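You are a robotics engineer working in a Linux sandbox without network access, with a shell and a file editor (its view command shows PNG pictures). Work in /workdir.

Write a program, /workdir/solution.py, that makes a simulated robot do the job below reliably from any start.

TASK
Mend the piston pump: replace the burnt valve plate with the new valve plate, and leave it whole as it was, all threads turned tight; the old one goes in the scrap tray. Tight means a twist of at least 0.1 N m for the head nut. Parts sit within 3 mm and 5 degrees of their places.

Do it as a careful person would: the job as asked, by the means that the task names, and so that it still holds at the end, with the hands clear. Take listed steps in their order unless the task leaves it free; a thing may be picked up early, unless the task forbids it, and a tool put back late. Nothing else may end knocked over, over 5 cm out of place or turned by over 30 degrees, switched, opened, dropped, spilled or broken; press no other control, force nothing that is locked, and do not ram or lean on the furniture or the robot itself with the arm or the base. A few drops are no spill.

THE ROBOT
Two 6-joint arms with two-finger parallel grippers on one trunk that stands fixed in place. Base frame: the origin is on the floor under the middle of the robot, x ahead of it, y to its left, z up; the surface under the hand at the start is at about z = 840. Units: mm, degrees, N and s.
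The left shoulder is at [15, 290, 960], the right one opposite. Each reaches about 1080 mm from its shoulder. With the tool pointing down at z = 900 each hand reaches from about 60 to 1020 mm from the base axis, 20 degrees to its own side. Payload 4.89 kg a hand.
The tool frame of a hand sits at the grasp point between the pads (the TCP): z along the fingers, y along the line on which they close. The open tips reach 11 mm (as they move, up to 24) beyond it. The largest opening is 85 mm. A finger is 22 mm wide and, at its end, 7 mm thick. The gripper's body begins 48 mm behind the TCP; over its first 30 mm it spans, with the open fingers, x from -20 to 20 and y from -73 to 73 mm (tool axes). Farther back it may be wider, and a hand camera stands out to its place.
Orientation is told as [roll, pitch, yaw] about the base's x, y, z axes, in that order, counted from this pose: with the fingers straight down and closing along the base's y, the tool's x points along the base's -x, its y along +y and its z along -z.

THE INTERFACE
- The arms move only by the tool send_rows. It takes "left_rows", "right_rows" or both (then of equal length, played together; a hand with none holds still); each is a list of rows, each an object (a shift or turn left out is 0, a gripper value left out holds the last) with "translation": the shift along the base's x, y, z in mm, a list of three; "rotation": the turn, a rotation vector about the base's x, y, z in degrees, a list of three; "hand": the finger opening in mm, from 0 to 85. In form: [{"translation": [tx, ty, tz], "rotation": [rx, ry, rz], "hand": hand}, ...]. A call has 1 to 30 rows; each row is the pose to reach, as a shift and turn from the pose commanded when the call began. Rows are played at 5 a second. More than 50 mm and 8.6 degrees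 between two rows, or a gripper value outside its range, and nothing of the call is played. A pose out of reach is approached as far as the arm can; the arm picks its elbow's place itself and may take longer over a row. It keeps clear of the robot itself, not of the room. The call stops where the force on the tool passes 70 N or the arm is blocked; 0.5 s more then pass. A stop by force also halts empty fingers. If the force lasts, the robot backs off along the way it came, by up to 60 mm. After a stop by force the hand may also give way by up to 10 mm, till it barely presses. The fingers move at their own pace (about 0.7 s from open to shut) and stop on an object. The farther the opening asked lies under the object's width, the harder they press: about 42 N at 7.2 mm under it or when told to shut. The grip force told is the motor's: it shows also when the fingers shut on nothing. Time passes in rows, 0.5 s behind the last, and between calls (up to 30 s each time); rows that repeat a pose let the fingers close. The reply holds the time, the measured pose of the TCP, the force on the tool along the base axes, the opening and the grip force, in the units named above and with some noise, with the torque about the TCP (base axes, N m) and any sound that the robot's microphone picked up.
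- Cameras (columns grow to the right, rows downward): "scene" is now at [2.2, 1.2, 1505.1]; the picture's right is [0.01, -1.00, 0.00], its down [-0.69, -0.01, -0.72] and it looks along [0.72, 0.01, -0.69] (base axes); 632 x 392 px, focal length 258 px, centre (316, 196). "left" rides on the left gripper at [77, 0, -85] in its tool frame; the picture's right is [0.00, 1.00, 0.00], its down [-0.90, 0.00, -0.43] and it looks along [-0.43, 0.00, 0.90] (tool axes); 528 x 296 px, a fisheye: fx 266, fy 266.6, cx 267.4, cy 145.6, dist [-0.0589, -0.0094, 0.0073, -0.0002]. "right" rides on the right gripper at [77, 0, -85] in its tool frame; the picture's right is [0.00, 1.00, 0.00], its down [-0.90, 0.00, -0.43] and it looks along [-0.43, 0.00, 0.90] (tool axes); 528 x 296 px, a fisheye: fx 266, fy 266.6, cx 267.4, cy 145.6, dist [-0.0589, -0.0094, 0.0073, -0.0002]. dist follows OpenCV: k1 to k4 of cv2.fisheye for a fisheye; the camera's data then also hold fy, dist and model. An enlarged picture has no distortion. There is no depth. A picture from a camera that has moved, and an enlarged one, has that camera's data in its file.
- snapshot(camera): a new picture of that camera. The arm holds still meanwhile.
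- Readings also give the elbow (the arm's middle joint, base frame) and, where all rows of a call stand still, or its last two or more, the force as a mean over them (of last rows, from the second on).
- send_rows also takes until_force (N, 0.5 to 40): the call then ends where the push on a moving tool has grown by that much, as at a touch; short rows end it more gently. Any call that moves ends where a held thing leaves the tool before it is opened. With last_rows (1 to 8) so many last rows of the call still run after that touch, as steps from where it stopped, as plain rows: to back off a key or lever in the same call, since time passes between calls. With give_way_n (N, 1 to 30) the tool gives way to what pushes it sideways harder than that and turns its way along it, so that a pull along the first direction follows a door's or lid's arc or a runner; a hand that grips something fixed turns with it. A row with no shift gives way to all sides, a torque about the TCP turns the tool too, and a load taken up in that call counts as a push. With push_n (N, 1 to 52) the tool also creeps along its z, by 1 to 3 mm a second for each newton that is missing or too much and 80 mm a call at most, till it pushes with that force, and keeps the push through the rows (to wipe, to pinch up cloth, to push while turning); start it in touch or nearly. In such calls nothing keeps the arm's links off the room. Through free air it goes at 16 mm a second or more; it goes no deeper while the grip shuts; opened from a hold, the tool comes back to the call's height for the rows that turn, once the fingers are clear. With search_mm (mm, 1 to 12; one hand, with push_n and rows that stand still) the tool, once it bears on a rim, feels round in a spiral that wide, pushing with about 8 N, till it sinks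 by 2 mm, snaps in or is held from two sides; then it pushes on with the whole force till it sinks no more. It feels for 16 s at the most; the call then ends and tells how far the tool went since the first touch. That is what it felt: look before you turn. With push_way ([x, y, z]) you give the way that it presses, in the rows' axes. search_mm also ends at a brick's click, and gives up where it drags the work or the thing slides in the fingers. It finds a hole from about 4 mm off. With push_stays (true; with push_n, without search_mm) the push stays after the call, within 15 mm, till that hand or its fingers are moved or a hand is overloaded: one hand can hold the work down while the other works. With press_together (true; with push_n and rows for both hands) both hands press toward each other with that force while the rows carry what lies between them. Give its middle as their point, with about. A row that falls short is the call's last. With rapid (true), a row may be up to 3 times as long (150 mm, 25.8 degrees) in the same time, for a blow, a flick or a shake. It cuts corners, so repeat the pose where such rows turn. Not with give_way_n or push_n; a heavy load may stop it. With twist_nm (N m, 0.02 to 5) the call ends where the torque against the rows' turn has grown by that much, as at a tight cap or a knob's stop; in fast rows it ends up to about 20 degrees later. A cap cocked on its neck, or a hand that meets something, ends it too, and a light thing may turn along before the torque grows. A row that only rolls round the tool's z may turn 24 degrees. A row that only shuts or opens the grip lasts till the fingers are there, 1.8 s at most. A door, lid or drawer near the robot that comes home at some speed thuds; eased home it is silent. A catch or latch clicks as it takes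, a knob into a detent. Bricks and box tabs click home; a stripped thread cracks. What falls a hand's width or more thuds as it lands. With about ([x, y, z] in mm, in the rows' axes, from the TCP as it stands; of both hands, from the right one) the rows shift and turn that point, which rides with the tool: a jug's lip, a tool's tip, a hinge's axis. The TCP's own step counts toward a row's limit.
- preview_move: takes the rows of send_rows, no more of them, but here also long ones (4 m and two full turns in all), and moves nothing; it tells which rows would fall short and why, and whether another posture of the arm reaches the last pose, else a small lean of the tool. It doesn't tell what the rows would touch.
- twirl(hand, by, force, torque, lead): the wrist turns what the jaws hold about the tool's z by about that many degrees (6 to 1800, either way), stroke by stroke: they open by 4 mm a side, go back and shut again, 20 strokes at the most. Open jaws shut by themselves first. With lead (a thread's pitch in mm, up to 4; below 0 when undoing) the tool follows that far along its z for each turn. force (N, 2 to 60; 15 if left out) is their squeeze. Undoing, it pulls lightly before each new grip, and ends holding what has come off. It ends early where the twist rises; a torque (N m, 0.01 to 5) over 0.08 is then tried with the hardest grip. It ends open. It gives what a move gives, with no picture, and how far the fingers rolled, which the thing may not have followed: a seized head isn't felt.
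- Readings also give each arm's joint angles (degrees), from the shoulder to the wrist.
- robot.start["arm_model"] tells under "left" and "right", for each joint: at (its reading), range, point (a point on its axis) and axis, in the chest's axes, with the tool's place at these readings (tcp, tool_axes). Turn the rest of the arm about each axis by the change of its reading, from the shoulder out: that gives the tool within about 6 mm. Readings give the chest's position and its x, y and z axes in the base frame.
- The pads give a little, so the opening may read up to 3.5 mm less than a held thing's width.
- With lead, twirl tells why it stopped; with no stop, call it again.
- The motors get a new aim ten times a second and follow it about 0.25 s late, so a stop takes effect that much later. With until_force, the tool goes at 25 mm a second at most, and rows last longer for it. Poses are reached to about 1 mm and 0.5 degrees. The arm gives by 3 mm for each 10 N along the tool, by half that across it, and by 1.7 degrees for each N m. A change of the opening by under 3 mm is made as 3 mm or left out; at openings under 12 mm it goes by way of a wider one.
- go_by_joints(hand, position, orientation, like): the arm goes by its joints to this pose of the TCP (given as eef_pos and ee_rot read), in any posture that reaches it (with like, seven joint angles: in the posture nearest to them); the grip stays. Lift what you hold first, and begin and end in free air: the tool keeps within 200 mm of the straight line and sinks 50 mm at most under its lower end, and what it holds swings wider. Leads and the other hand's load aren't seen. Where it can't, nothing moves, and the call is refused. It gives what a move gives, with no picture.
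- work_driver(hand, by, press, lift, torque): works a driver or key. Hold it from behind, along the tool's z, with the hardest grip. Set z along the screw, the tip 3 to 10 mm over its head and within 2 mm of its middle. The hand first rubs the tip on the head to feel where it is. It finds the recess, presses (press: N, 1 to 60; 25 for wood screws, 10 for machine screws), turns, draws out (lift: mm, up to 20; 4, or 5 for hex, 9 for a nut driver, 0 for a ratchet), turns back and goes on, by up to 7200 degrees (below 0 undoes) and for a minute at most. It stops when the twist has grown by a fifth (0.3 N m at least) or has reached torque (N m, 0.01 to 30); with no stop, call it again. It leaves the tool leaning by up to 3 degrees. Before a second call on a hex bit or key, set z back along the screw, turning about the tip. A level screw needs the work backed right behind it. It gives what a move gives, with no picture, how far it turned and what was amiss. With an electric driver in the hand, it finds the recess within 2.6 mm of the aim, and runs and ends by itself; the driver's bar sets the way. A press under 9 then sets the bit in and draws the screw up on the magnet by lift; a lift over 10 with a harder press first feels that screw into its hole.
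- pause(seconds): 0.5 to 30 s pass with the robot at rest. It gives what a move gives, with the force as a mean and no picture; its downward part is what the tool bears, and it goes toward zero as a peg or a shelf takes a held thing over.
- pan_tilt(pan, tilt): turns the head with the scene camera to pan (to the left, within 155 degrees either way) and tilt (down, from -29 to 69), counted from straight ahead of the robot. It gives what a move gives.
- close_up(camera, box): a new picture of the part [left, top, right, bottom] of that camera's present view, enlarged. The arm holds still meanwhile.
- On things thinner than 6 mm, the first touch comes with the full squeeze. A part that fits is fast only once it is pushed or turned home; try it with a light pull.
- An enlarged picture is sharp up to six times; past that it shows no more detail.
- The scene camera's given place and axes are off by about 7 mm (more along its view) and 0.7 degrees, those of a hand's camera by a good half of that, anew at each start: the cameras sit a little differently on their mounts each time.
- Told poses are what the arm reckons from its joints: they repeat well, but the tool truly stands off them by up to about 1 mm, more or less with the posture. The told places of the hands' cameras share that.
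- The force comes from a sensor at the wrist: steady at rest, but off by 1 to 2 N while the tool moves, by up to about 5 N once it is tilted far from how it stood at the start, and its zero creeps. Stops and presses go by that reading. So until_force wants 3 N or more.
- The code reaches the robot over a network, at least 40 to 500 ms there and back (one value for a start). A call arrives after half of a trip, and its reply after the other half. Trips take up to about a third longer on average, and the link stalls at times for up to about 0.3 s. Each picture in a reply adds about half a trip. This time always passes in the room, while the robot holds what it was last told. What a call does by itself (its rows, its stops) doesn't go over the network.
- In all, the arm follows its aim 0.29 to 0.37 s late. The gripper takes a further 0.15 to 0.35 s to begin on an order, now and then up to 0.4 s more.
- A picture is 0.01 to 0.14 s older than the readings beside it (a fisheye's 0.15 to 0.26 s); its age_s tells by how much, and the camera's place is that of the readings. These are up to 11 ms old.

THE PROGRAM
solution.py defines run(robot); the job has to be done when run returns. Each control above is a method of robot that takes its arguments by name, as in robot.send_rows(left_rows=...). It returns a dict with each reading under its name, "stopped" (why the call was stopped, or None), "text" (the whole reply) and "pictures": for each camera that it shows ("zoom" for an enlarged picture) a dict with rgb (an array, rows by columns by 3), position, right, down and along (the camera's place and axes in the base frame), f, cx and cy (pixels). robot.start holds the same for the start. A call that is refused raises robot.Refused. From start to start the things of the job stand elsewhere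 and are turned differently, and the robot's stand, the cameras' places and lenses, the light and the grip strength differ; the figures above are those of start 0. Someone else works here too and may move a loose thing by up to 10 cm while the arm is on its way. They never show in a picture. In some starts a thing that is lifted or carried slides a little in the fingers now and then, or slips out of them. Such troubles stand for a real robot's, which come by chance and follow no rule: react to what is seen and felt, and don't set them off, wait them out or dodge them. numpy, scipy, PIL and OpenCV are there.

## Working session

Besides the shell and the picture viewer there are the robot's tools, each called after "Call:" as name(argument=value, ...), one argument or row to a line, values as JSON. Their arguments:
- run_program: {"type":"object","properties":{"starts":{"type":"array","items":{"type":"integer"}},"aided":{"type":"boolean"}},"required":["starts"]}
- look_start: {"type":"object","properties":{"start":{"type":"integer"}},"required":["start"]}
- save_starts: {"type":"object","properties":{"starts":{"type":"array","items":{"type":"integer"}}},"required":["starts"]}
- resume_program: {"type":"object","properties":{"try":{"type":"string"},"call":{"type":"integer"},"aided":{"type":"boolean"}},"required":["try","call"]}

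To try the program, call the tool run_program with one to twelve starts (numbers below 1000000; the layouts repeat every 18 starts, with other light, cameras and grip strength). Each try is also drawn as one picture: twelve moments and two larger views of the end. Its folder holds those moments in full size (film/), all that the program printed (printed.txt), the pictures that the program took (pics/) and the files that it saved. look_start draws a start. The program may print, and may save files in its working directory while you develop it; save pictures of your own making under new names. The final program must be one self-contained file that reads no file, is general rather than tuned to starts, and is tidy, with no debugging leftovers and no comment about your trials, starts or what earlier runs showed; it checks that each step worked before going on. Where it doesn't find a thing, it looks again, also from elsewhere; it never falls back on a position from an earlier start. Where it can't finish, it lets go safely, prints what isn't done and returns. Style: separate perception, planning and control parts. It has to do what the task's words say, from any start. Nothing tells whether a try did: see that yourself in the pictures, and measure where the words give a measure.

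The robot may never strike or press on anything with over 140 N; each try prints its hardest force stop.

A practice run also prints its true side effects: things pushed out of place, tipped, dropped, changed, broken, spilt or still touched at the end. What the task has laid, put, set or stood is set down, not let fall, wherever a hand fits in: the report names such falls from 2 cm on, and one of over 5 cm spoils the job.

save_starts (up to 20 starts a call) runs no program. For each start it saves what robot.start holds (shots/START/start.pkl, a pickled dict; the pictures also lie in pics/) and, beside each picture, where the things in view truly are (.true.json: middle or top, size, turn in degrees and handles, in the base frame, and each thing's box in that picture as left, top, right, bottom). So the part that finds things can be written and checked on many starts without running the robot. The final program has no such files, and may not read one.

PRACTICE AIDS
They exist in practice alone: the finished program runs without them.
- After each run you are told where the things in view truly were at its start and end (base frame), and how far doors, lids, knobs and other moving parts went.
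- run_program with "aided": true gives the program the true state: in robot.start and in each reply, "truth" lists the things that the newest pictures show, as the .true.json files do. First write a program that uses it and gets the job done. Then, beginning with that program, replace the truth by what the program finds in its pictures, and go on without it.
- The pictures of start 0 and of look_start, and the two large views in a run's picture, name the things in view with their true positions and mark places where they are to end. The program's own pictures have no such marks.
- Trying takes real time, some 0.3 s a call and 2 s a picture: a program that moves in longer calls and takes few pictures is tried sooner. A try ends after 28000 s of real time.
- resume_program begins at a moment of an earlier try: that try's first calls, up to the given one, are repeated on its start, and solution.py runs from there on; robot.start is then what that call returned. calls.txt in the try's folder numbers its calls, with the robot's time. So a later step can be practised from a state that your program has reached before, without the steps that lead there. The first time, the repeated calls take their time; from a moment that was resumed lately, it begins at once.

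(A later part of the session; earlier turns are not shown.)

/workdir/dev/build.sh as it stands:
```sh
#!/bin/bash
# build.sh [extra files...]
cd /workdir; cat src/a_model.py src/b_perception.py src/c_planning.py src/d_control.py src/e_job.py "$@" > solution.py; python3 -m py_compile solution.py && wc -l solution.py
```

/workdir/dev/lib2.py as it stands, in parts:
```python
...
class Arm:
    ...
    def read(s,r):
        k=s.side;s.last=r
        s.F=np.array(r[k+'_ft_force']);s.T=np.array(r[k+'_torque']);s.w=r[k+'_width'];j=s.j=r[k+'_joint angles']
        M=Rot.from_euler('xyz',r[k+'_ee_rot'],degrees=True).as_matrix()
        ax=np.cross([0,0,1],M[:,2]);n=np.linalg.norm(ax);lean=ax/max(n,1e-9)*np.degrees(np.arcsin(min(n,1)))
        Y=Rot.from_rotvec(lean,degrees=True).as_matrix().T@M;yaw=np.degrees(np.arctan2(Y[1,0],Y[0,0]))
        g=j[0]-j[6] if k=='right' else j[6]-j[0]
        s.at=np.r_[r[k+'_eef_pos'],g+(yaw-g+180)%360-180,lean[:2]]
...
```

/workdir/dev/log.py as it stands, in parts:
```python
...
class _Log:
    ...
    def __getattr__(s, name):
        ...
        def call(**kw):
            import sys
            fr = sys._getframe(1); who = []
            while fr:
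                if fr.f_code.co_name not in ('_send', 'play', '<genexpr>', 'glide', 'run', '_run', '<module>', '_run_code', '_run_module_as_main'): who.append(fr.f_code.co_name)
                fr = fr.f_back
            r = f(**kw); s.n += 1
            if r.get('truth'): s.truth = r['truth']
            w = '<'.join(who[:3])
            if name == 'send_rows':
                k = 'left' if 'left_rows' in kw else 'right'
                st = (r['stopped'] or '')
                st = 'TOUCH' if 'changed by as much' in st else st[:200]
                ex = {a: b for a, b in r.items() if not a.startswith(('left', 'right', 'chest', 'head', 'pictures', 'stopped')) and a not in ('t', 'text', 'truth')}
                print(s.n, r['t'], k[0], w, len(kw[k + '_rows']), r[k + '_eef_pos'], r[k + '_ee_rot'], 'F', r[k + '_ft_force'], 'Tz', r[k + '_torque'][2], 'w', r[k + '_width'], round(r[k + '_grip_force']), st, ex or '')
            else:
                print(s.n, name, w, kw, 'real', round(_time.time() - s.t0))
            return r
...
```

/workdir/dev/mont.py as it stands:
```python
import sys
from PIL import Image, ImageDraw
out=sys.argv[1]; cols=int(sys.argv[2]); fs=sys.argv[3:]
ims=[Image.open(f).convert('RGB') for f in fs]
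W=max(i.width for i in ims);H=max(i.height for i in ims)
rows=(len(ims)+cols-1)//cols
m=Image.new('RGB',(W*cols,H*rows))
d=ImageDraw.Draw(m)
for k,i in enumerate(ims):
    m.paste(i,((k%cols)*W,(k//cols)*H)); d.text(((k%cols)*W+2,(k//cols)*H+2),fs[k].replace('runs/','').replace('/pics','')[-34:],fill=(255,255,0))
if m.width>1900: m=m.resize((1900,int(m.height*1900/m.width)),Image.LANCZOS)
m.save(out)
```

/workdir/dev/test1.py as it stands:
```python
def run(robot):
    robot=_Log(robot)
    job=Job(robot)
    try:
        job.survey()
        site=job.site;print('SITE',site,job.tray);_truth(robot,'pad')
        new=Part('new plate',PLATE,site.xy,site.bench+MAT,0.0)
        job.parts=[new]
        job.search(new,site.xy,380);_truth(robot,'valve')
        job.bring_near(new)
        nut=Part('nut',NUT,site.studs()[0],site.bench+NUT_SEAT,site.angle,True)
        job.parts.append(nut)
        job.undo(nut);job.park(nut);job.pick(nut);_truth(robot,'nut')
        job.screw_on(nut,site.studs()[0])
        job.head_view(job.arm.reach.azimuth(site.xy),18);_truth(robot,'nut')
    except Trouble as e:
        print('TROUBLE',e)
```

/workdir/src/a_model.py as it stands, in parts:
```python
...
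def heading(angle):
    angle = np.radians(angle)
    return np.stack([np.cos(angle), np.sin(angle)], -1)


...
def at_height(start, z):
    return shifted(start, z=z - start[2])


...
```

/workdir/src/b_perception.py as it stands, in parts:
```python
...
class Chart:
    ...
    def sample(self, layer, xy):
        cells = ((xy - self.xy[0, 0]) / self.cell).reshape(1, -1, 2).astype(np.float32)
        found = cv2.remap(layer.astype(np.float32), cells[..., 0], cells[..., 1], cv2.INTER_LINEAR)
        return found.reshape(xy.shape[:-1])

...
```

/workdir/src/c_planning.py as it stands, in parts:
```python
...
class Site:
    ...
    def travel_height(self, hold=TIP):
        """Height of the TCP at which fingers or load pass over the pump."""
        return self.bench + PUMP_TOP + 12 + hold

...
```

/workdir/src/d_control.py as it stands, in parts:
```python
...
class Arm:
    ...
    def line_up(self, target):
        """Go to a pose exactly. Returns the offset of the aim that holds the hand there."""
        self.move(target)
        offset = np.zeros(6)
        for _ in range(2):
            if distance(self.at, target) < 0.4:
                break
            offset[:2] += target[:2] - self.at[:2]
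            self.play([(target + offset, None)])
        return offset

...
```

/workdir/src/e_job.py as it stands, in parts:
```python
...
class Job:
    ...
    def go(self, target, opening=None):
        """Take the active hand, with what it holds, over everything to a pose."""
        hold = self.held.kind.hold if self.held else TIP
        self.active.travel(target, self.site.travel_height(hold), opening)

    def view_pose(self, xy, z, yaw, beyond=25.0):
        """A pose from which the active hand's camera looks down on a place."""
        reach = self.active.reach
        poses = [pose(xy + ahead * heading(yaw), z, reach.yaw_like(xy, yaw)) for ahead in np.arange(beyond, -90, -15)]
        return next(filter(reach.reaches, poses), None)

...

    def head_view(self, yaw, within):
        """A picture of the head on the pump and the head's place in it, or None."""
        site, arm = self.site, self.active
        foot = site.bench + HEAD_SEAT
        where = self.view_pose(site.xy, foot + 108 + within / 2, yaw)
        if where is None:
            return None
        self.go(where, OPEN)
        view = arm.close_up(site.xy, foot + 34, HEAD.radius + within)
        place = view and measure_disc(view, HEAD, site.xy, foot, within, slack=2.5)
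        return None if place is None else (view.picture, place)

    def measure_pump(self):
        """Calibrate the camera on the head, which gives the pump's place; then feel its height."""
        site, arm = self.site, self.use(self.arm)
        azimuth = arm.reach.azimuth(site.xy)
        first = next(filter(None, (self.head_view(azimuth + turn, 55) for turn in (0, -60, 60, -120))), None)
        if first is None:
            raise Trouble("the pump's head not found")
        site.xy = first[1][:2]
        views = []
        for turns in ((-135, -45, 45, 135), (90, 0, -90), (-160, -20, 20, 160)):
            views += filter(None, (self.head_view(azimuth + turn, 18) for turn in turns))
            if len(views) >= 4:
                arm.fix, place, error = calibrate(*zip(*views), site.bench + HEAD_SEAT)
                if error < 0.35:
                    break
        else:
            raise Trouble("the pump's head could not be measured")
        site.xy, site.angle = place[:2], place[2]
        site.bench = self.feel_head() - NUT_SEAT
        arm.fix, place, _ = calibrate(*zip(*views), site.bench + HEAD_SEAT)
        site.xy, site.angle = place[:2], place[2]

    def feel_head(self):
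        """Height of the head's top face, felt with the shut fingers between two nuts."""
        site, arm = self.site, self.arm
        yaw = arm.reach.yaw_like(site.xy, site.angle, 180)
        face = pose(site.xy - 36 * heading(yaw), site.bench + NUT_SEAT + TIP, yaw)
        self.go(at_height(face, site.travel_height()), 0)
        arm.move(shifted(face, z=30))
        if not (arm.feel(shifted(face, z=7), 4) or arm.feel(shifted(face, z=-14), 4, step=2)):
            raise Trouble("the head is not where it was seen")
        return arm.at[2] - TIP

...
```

```bash
cd /workdir; wc -l src/*; head -32 runs/017_start1/printed.txt | cut -c1-220; head -40 runs/017_start12/printed.txt | cut -c1-220; python3 dev/mont.py pics/b.png 4 runs/017_start12/pics/*.png; ls runs/017_start12/pics
```

```text
  126 src/a_model.py
  286 src/b_perception.py
  174 src/c_planning.py
  139 src/d_control.py
  424 src/e_job.py
 1149 total
1 2.4 l move<rest<survey 8 [359.5, 479.6, 1290.7] [-0.3, -0.1, 0.0] F [-0.1, -0.4, 0.1] Tz -0.01 w 85.2 0  
2 4.8 r move<rest<survey 8 [359.9, -480.1, 1289.5] [0.1, -0.1, 0.0] F [0.1, 0.2, -0.4] Tz -0.01 w 85.2 0  
3 snapshot survey {'camera': 'scene'} real 4
    find_pump [] -> [710.0, -14.33] 0.2s
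    find_tray [[710.0, -14.33], 350] -> [[528.0, 61.67], 90.0, True] 0.0s
4 10.1 l move<travel<go 21 [732.6, -24.6, 1107.4] [0.0, 0.1, -23.9] F [0.1, -0.1, 0.2] Tz 0.0 w 85.2 0  
5 close_up close_up<head_view<measure_pump {'camera': 'left', 'box': [132, 0, 397, 265]} real 10
    measure_disc [[710.0, -14.33], 972.0, 55] -> [722.43, 1.41, 0.31] 0.1s
6 13.0 l move<travel<go 10 [699.5, -7.4, 1089.0] [-0.1, -0.1, -159.0] F [-0.1, -0.5, -0.2] Tz -0.01 w 85.2 0  
7 close_up close_up<head_view<measure_pump {'camera': 'left', 'box': [167, 0, 368, 201]} real 13
    measure_disc [[722.43, 1.41], 972.0, 18] -> [727.95, 0.19, 0.4] 0.0s
8 15.4 l move<travel<go 7 [731.9, -21.7, 1088.6] [0.1, 0.2, -68.8] F [0.3, -0.4, 0.4] Tz -0.02 w 85.2 0  
9 close_up close_up<head_view<measure_pump {'camera': 'left', 'box': [166, 0, 367, 201]} real 16
    measure_disc [[722.43, 1.41], 972.0, 18] -> [725.28, 3.51, 0.29] 0.0s
10 17.8 l move<travel<go 7 [745.4, 10.4, 1088.6] [0.2, 0.2, 20.9] F [0.1, -0.5, 0.2] Tz -0.01 w 85.2 0  
11 close_up close_up<head_view<measure_pump {'camera': 'left', 'box': [166, 0, 367, 201]} real 19
    measure_disc [[722.43, 1.41], 972.0, 18] -> [721.92, 1.29, -0.29] 0.0s
12 20.0 l move<travel<go 7 [714.0, 24.5, 1088.4] [-0.1, 0.2, 111.2] F [0.1, -0.8, 0.0] Tz -0.01 w 85.2 0  
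13 close_up close_up<head_view<measure_pump {'camera': 'left', 'box': [168, 0, 369, 201]} real 22
    measure_disc [[722.43, 1.41], 972.0, 18] -> [723.92, -2.45, -0.45] 0.0s
    calibrate [972.0] -> [[-2.23, 4.27, -4.28, 0.44, 0.02, 0.7, -0.0], [724.75, 0.56, -0.82], 0.19] 0.2s
14 23.5 l move<travel<go 8 [688.7, 0.8, 1069.0] [0.1, -0.3, -0.9] F [0.0, -0.5, -0.2] Tz -0.01 w 0.0 25  
15 24.4 l move<feel_head<measure_pump 1 [688.7, 0.8, 1060.8] [0.1, -0.2, -0.9] F [-0.2, -0.4, -0.1] Tz -0.01 w 0.0 25  
16 26.3 l feel<feel_head<measure_pump 6 [688.7, 1.3, 1037.8] [0.1, -0.2, -0.9] F [0.0, -0.4, 0.0] Tz 0.01 w 0.0 26  
17 28.3 l feel<feel_head<measure_pump 11 [689.1, 1.1, 1029.6] [0.1, -0.2, -0.9] F [-0.1, -0.1, 0.8] Tz 0.0 w 0.0 21 TOUCH 
    calibrate [970.8] -> [[-2.25, 3.77, -3.18, 0.44, 0.04, 0.64, -0.0], [724.75, 0.56, -0.68], 0.17] 0.2s
SITE Site(xy=array([7.24750164e+02, 5.64250977e-01]), angle=np.float64(-0.6818855290981359), bench=np.float64(838.8)) (array([542.75016354,  76.56425225]), 90.0)
      T ['pad head', [725.0, 0.0, 1000.0], 180.0, 0, [972.0, 1028.0]]
18 30.8 l move<travel<go 8 [761.2, -14.6, 1078.2] [0.0, 0.0, -22.4] F [-0.4, -0.3, -0.4] Tz -0.02 w 81.2 0  
19 snapshot snapshot<search {'camera': 'left'} real 49
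20 close_up close_up<measure<search {'camera': 'left', 'box': [306, 105, 401, 200]} real 50
    measure_disc [[889.75, 65.06], 840.8, 12, 0.0] -> [890.91, 66.03, 257.06] 0.0s
1 3.0 l move<rest<survey 11 [359.8, 479.6, 1289.7] [-0.2, 0.0, -0.1] F [-0.1, -0.4, -0.2] Tz 0.0 w 85.1 0  
2 5.5 r move<rest<survey 8 [360.1, -479.6, 1290.3] [0.2, -0.2, 0.0] F [0.5, -0.2, 0.0] Tz 0.0 w 85.1 0  
3 snapshot survey {'camera': 'scene'} real 6
    find_pump [] -> [706.33, -85.0] 0.2s
    find_tray [[706.33, -85.0], 350] -> [[530.33, -15.0], 90.0, True] 0.0s
4 10.5 r move<travel<go 18 [729.9, -77.6, 1107.4] [0.0, 0.1, 16.6] F [0.1, -0.1, -0.2] Tz 0.0 w 85.1 0  
5 close_up close_up<head_view<measure_pump {'camera': 'right', 'box': [132, 0, 401, 269]} real 11
    measure_disc [[706.33, -85.0], 972.0, 55] -> [726.02, -99.37, 0.03] 0.0s
6 13.8 r move<travel<go 10 [713.9, -121.7, 1089.1] [-0.1, 0.1, -118.1] F [0.6, 0.5, 0.4] Tz 0.01 w 85.1 0  
7 close_up close_up<head_view<measure_pump {'camera': 'right', 'box': [164, 0, 368, 204]} real 14
    measure_disc [[726.02, -99.37], 972.0, 18] -> [725.32, -100.96, 0.13] 0.0s
8 16.5 r move<travel<go 7 [747.6, -110.8, 1088.8] [-0.1, -0.1, -28.2] F [0.1, 0.0, -0.2] Tz 0.0 w 85.1 0  
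9 close_up close_up<head_view<measure_pump {'camera': 'right', 'box': [164, 0, 368, 204]} real 18
    measure_disc [[726.02, -99.37], 972.0, 18] -> [726.66, -100.63, 0.27] 0.1s
10 20.1 r move<travel<go 7 [738.0, -78.5, 1088.8] [0.0, -0.1, 61.9] F [0.7, -0.3, -0.3] Tz 0.01 w 85.1 0  
11 close_up close_up<head_view<measure_pump {'camera': 'right', 'box': [164, 0, 368, 204]} real 21
    measure_disc [[726.02, -99.37], 972.0, 18] -> [725.04, -99.24, 0.07] 0.0s
12 23.7 r move<travel<go 7 [704.6, -87.2, 1089.1] [0.0, -0.1, 151.7] F [0.5, -0.2, -0.1] Tz 0.0 w 85.1 0  
13 close_up close_up<head_view<measure_pump {'camera': 'right', 'box': [164, 0, 368, 204]} real 25
    measure_disc [[726.02, -99.37], 972.0, 18] -> [724.36, -99.99, -0.07] 0.0s
    calibrate [972.0] -> [[-0.47, 1.5, -2.85, 0.71, -0.05, 0.58, 0.0], [725.24, -100.17, -0.63], 0.18] 0.1s
14 27.9 r move<travel<go 10 [689.2, -99.8, 1069.3] [0.2, 0.1, -0.8] F [0.0, 0.1, 0.0] Tz 0.01 w 0.0 20  
15 29.0 r move<feel_head<measure_pump 1 [689.5, -99.6, 1060.5] [0.2, 0.1, -0.8] F [0.2, -0.1, 0.0] Tz 0.01 w 0.0 19  
16 31.1 r feel<feel_head<measure_pump 6 [689.2, -99.7, 1038.2] [-0.3, 0.1, -0.3] F [0.4, 0.7, 0.0] Tz 0.01 w 0.0 20  
17 33.3 r feel<feel_head<measure_pump 11 [689.3, -99.7, 1030.5] [-0.2, 0.1, -0.4] F [0.4, -0.3, 0.6] Tz 0.01 w 0.0 19 TOUCH 
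    calibrate [971.7] -> [[-0.48, 1.36, -2.57, 0.71, -0.05, 0.6, 0.0], [725.24, -100.16, -0.63], 0.18] 0.1s
SITE Site(xy=array([ 725.24409346, -100.16370846]), angle=np.float64(-0.6294836989553998), bench=np.float64(839.7)) (array([549.24407311, -30.16370846]), 90.0)
      T ['pad head', [725.0, -100.0, 1000.0], 180.0, 0, [972.0, 1028.0]]
18 36.1 r move<travel<go 9 [792.6, -82.3, 1078.7] [-0.3, 0.2, 15.4] F [-0.2, 0.3, -0.1] Tz -0.01 w 84.7 0  
19 snapshot snapshot<search {'camera': 'right'} real 60
20 close_up close_up<measure<search {'camera': 'right', 'box': [221, 173, 314, 266]} real 61
    measure_disc [[983.24, -31.16], 841.7, 12, 0.0] -> [982.8, -30.65, 117.06] 0.1s
      T ['valve plate', [985.0, -28.0, 857.0], -62.0, 0, [842.0, 873.0]]
      T ['burnt valve plate', [725.0, -100.0, 983.0], 180.0, 0, [968.0, 999.0]]
21 42.8 r move<travel<rest 24 [359.9, -479.3, 1289.7] [0.0, -0.1, -37.0] F [-0.1, 0.6, -0.3] Tz 0.0 w 84.7 0  
22 48.1 l move<travel<go 22 [707.4, -90.8, 1088.7] [0.1, 0.0, -28.8] F [-1.1, -0.2, 0.3] Tz 0.01 w 85.1 0  
23 close_up close_up<head_view<ready_camera {'camera': 'left', 'box': [173, 59, 358, 244]} real 72
    measure_disc [[725.24, -100.16], 971.7, 18] -> [722.21, -100.78, -1.53] 0.0s
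    calibrate [971.7, [725.24, -100.16, -0.63]] -> [[1.85, 3.85, 7.41, 0.77, 0.02, 0.07, 0.0], [725.24, -100.16, -0.63], 0.1] 0.0s
24 51.7 l move<travel<go 11 [947.1, -5.7, 1076.2] [-0.1, -39.9, -62.7] F [1.0, -0.8, -2.1] Tz -0.03 w 85.1 0  
000_left.json
000_left.png
000_right.json
000_right.png
000_scene.json
000_scene.png
004_scene.json
004_scene.png
006_zoom.json
006_zoom.png
009_zoom.json
009_zoom.png
012_zoom.json
012_zoom.png
014_zoom.json
014_zoom.png
017_zoom.json
017_zoom.png
025_right.json
025_right.png
026_zoom.json
026_zoom.png
031_zoom.json
031_zoom.png
035_zoom.json
035_zoom.png
```

View /workdir/pics/b.png

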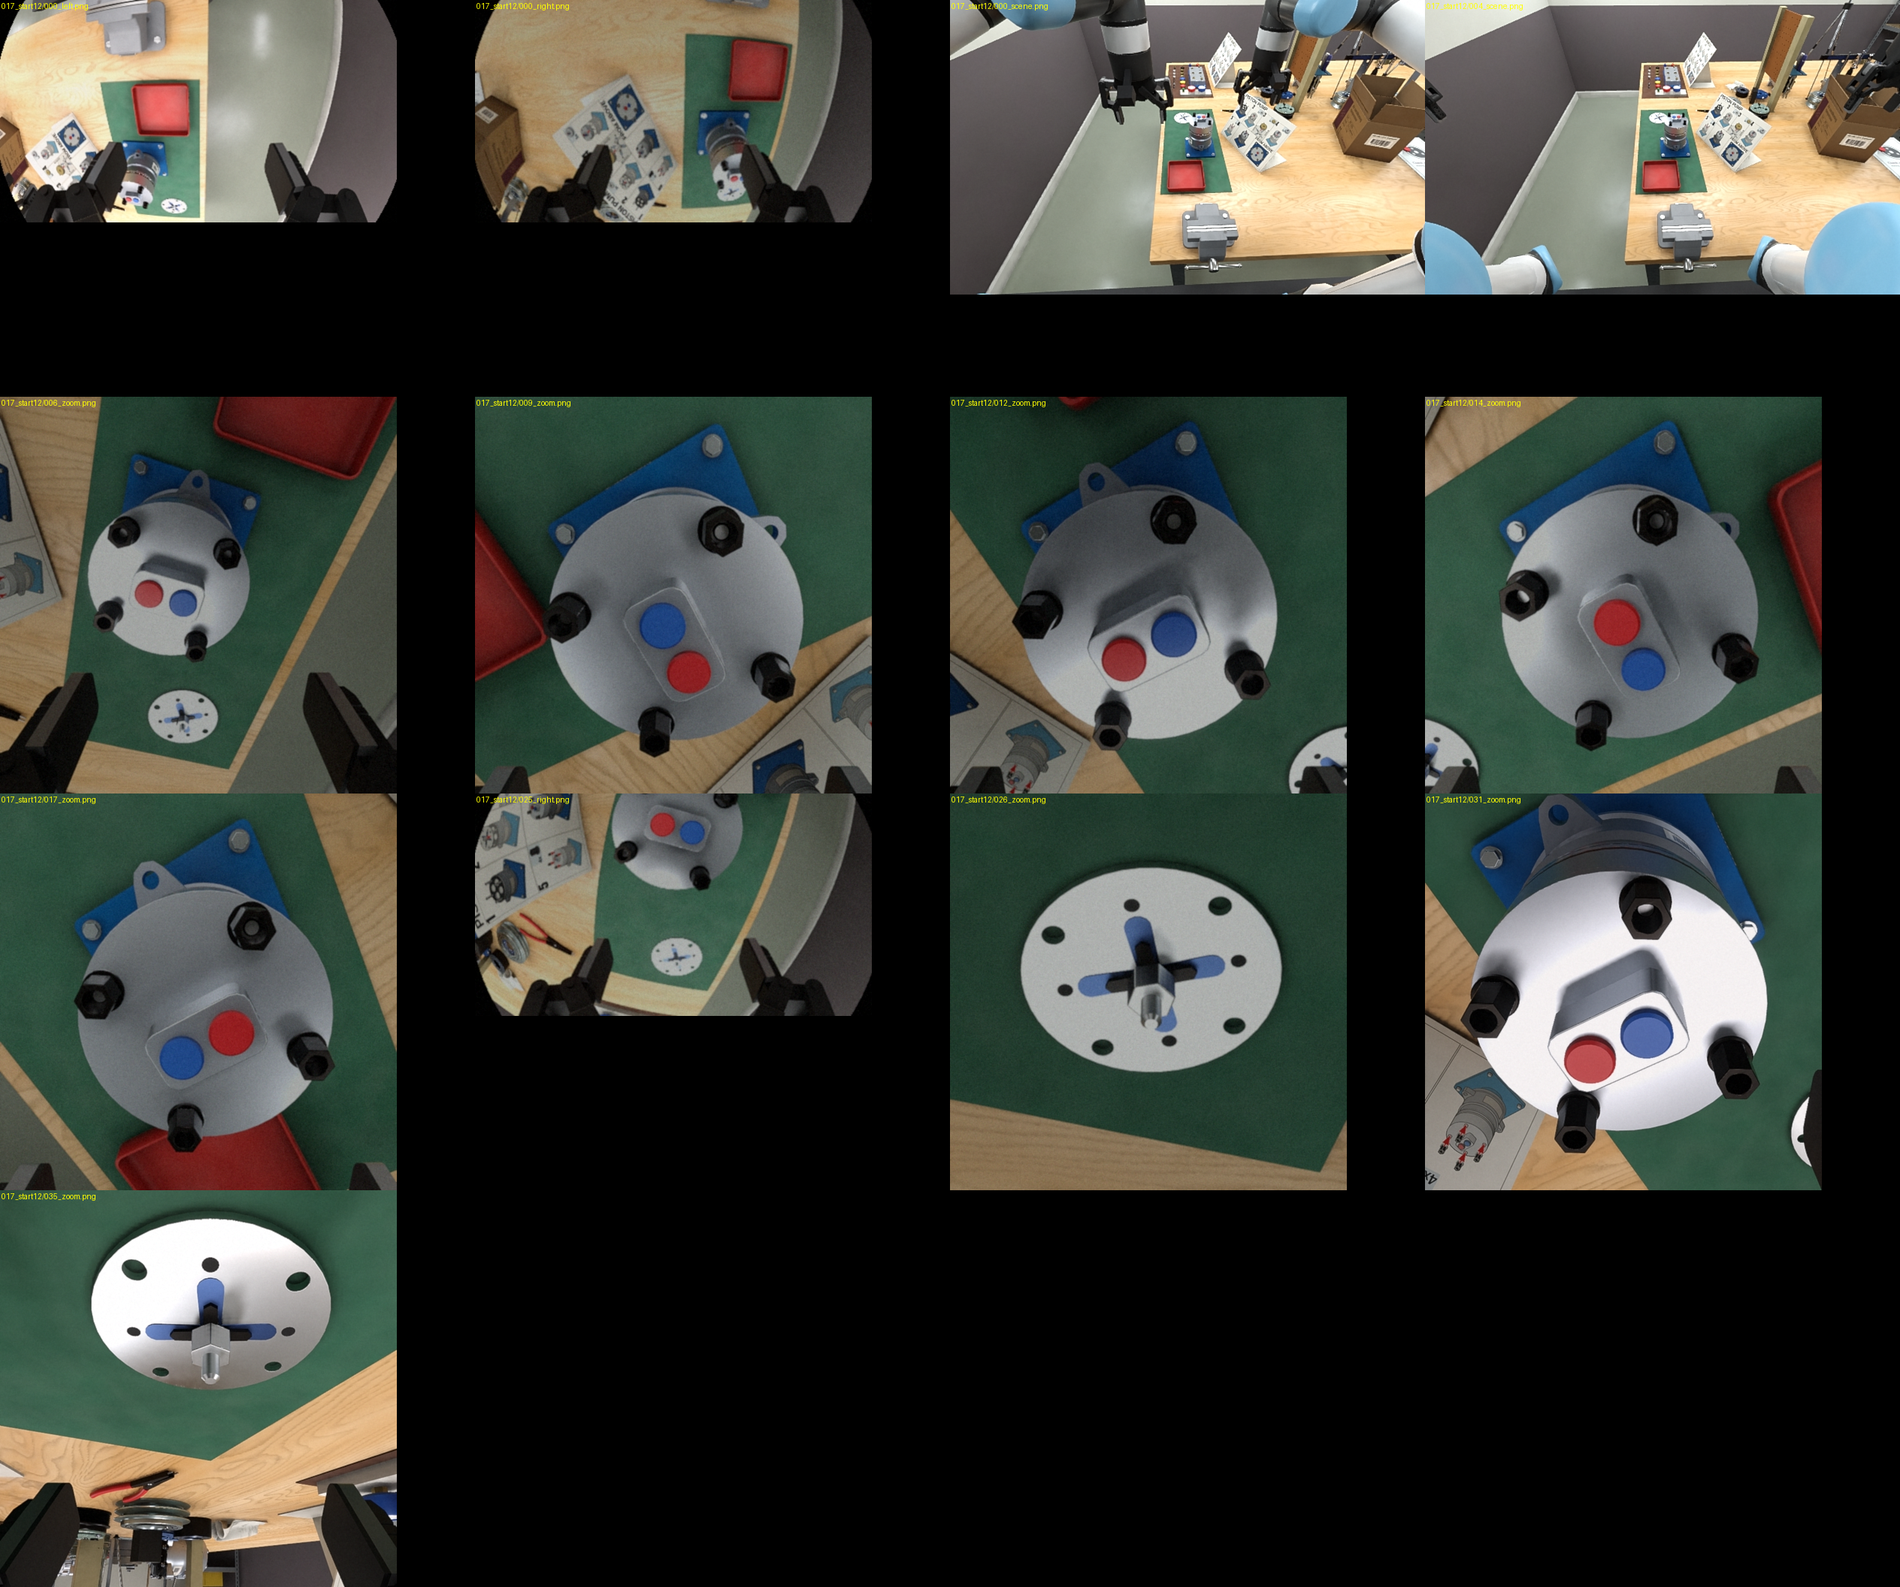

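```bash
cd /workdir; python3 - <<'E'
def sub(f,a,b):
    s=open(f).read();assert s.count(a)==1,(f,a,s.count(a));open(f,'w').write(s.replace(a,b))
sub('src/b_perception.py',".reshape(1, -1, 2).astype",".reshape(len(xy), -1, 2).astype")
sub('src/e_job.py','''    def head_view(self, yaw, within):''','''    def head_view(self, yaw, within, aside=0.0):''')
sub('src/e_job.py','''self.view_pose(site.xy, foot + 108 + within / 2, yaw)''','''self.view_pose(site.xy + aside * heading(yaw + 90), foot + 108 + within / 2, yaw)''')
sub('src/e_job.py','''        for turns in ((-135, -45, 45, 135), (90, 0, -90), (-160, -20, 20, 160)):
            views += filter(None, (self.head_view(azimuth + turn, 18) for turn in turns))
            if len(views) >= 4:''','''        for turns in ((-135, -45, -45, 45, 135, 135), (90, 90, 0, -90), (-160, -20, 20, 160)):
            views += filter(None, (self.head_view(azimuth + turn, 18, 40 * (-1) ** index)
                                   for index, turn in enumerate(turns)))
            if len(views) >= 5:''')
sub('src/e_job.py','''self.go(at_height(face, site.travel_height()), 0)''','''self.go(at_height(face, site.travel_height()), 4)''')
sub('src/d_control.py','''offset[:2] += target[:2] - self.at[:2]''','''offset[:2] += 0.5 * (target[:2] - self.at[:2])''')
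sub('dev/log.py',"st, ex or '')","st, ex or '', 'real', round(_time.time() - s.t0))")
E
dev/build.sh dev/log.py dev/test1.py
```

```text
1205 solution.py
```

Call:
run_program(
  starts=[12],
  aided=true,
)

```text
start 12: the program ran to its end; ended at 288 s after 99 calls; force stops 0; side effects: ve nut is still touched; picture: runs/018_start12/film.png
truly, at the start (base frame, mm): valve plate middle [985.0, -28.0, 857.0], turned -62.0 degrees; pad head middle [725.0, -100.0, 1000.0], turned 180.0 degrees; head nut middle [697.0, -134.0, 1015.0], turned 180.0 degrees; head nut middle [753.0, -134.0, 1015.0], turned 180.0 degrees; head nut middle [759.0, -72.0, 1015.0], turned 180.0 degrees; head nut middle [691.0, -72.0, 1015.0], turned 180.0 degrees; burnt valve plate middle [725.0, -100.0, 983.0], turned 180.0 degrees; scrap top [542.0, -25.0, 846.0], turned 180.0 degrees; piston pump leaflet middle [731.0, -360.0, 947.0], turned -156.0 degrees; vice jaw middle [260.0, -90.0, 910.0], slid to 0.0 (shut 0.0, open 80.0); scrap tray middle [542.0, -25.0, 856.0], turned 180.0 degrees
truly, at the end (base frame, mm): valve plate middle [591.0, -170.0, 857.0], turned -62.0 degrees; pad head middle [725.0, -100.0, 1000.0], turned 180.0 degrees; head nut middle [697.0, -134.0, 1015.0], turned 180.0 degrees; head nut middle [753.0, -134.0, 1015.0], turned 180.0 degrees; head nut middle [759.0, -72.0, 1015.0], turned 103.0 degrees; head nut middle [691.0, -72.0, 1015.0], turned 180.0 degrees; burnt valve plate middle [725.0, -100.0, 983.0], turned 180.0 degrees; scrap top [542.0, -25.0, 846.0], turned 180.0 degrees; scrap tray middle [542.0, -25.0, 856.0], turned 180.0 degrees; piston pump leaflet middle [731.0, -360.0, 947.0], turned -156.0 degrees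; spare ring pliers grip middle [1021.0, -358.0, 845.0], turned to -0.0 degrees (shut 0.0, open 9.0)
truly, parts that move: vice jaw slides from 0 (shut) to 80 (open) mm: 0 at the start, 0 to 0 on the way, 0 at the end; spare ring pliers grip turns from 0 (shut) to 9 (open) degrees: -0 at the start, -0 to -0 on the way, -0 at the end; vice screw bar turns from 0 (shut) to 200 (open) degrees: 0 at the start, 0 to 0 on the way, 0 at the end
.5, -72.0, 1054.4] [-0.1, 0.0, 167.0] F [0.0, 0.2, 0.2] Tz 0.02 w 12.9 24   real 265
82 209.7 r feel<screw_on 7 [757.2, -71.5, 1042.0] [0.1, -0.7, 167.0] F [-3.7, -0.3, -1.8] Tz 0.01 w 12.9 23 TOUCH  real 268
83 213.6 r screw_on 15 [757.6, -73.1, 1040.8] [0.0, -0.4, -133.2] F [-3.4, -1.5, 0.5] Tz 0.02 w 12.9 24   real 275
84 214.7 r on_thread<screw_on 1 [757.7, -73.0, 1040.8] [0.0, -0.5, -133.3] F [-6.1, -2.5, -6.7] Tz 0.02 w 12.9 24   real 277
85 215.8 r screw_on 1 [757.7, -73.0, 1040.8] [0.1, -0.5, -133.3] F [-6.3, -2.6, -1.1] Tz 0.0 w 12.9 23   real 279
86 221.5 r tighten<screw_on 16 [759.3, -72.0, 1044.1] [0.0, -0.2, 166.6] F [-0.5, -1.0, -0.2] Tz 0.02 w 12.9 24   real 286
87 225.6 r tighten<screw_on 14 [759.1, -71.6, 1043.0] [-0.2, 0.1, -133.3] F [0.8, 2.7, -0.1] Tz 0.02 w 12.9 24   real 295
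88 231.1 r tighten<screw_on 16 [758.9, -71.9, 1044.7] [0.2, -0.2, 166.7] F [0.3, -0.7, -0.2] Tz 0.02 w 12.9 24   real 301
89 235.6 r tighten<screw_on 14 [758.9, -71.8, 1043.9] [-0.1, 0.0, -133.1] F [0.4, 0.8, -0.6] Tz 0.02 w 12.9 24   real 310
90 240.8 r tighten<screw_on 16 [758.7, -71.7, 1044.8] [0.1, -0.1, 166.8] F [-0.2, -1.7, 0.1] Tz 0.01 w 12.9 24   real 315
91 245.7 r tighten<screw_on 14 [758.5, -71.9, 1043.7] [-0.1, -0.2, -133.2] F [-0.3, 0.1, 0.5] Tz 0.02 w 12.9 24   real 324
92 251.0 r tighten<screw_on 16 [758.9, -71.9, 1044.2] [0.1, -0.3, 166.6] F [0.1, -0.6, -0.1] Tz 0.01 w 12.9 24   real 329
93 255.9 r tighten<screw_on 14 [758.7, -71.7, 1043.2] [-0.1, 0.0, -133.1] F [0.5, 0.6, -0.1] Tz 0.03 w 12.9 24   real 337
94 261.2 r tighten<screw_on 16 [758.8, -72.2, 1044.4] [0.1, -0.2, 166.9] F [0.0, 1.2, -0.3] Tz 0.02 w 12.9 24   real 342
95 268.1 r tighten<screw_on 30 [758.9, -72.0, 1043.5] [-0.2, 0.0, -133.1] F [0.7, 0.3, 0.3] Tz 0.02 w 12.9 24   real 357
96 273.6 r tighten<screw_on 16 [759.3, -72.0, 1044.4] [0.0, -0.2, 166.7] F [0.7, 0.3, -0.1] Tz 0.02 w 12.9 24   real 364
97 280.4 r tighten<screw_on 30 [759.0, -71.4, 1043.5] [0.1, -0.1, -133.2] F [1.0, 3.0, -0.1] Tz 0.03 w 12.9 24   real 381
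98 285.7 r tighten<screw_on 16 [758.8, -72.0, 1045.1] [0.2, -0.2, 166.7] F [0.7, -1.4, -0.4] Tz 0.01 w 12.9 24   real 387
99 288.1 r tighten<screw_on 30 [758.6, -72.2, 1045.0] [0.2, -0.2, 104.0] F [-0.1, 0.7, -0.3] Tz -0.13 w 13.3 23 stopped in row 8 (right hand): the torque grew by the amount asked; the commanded pose is now the measured one  real 393
TROUBLE stopped in row 8 (right hand): the torque grew by the amount asked; the commanded pose is now the measured one
```

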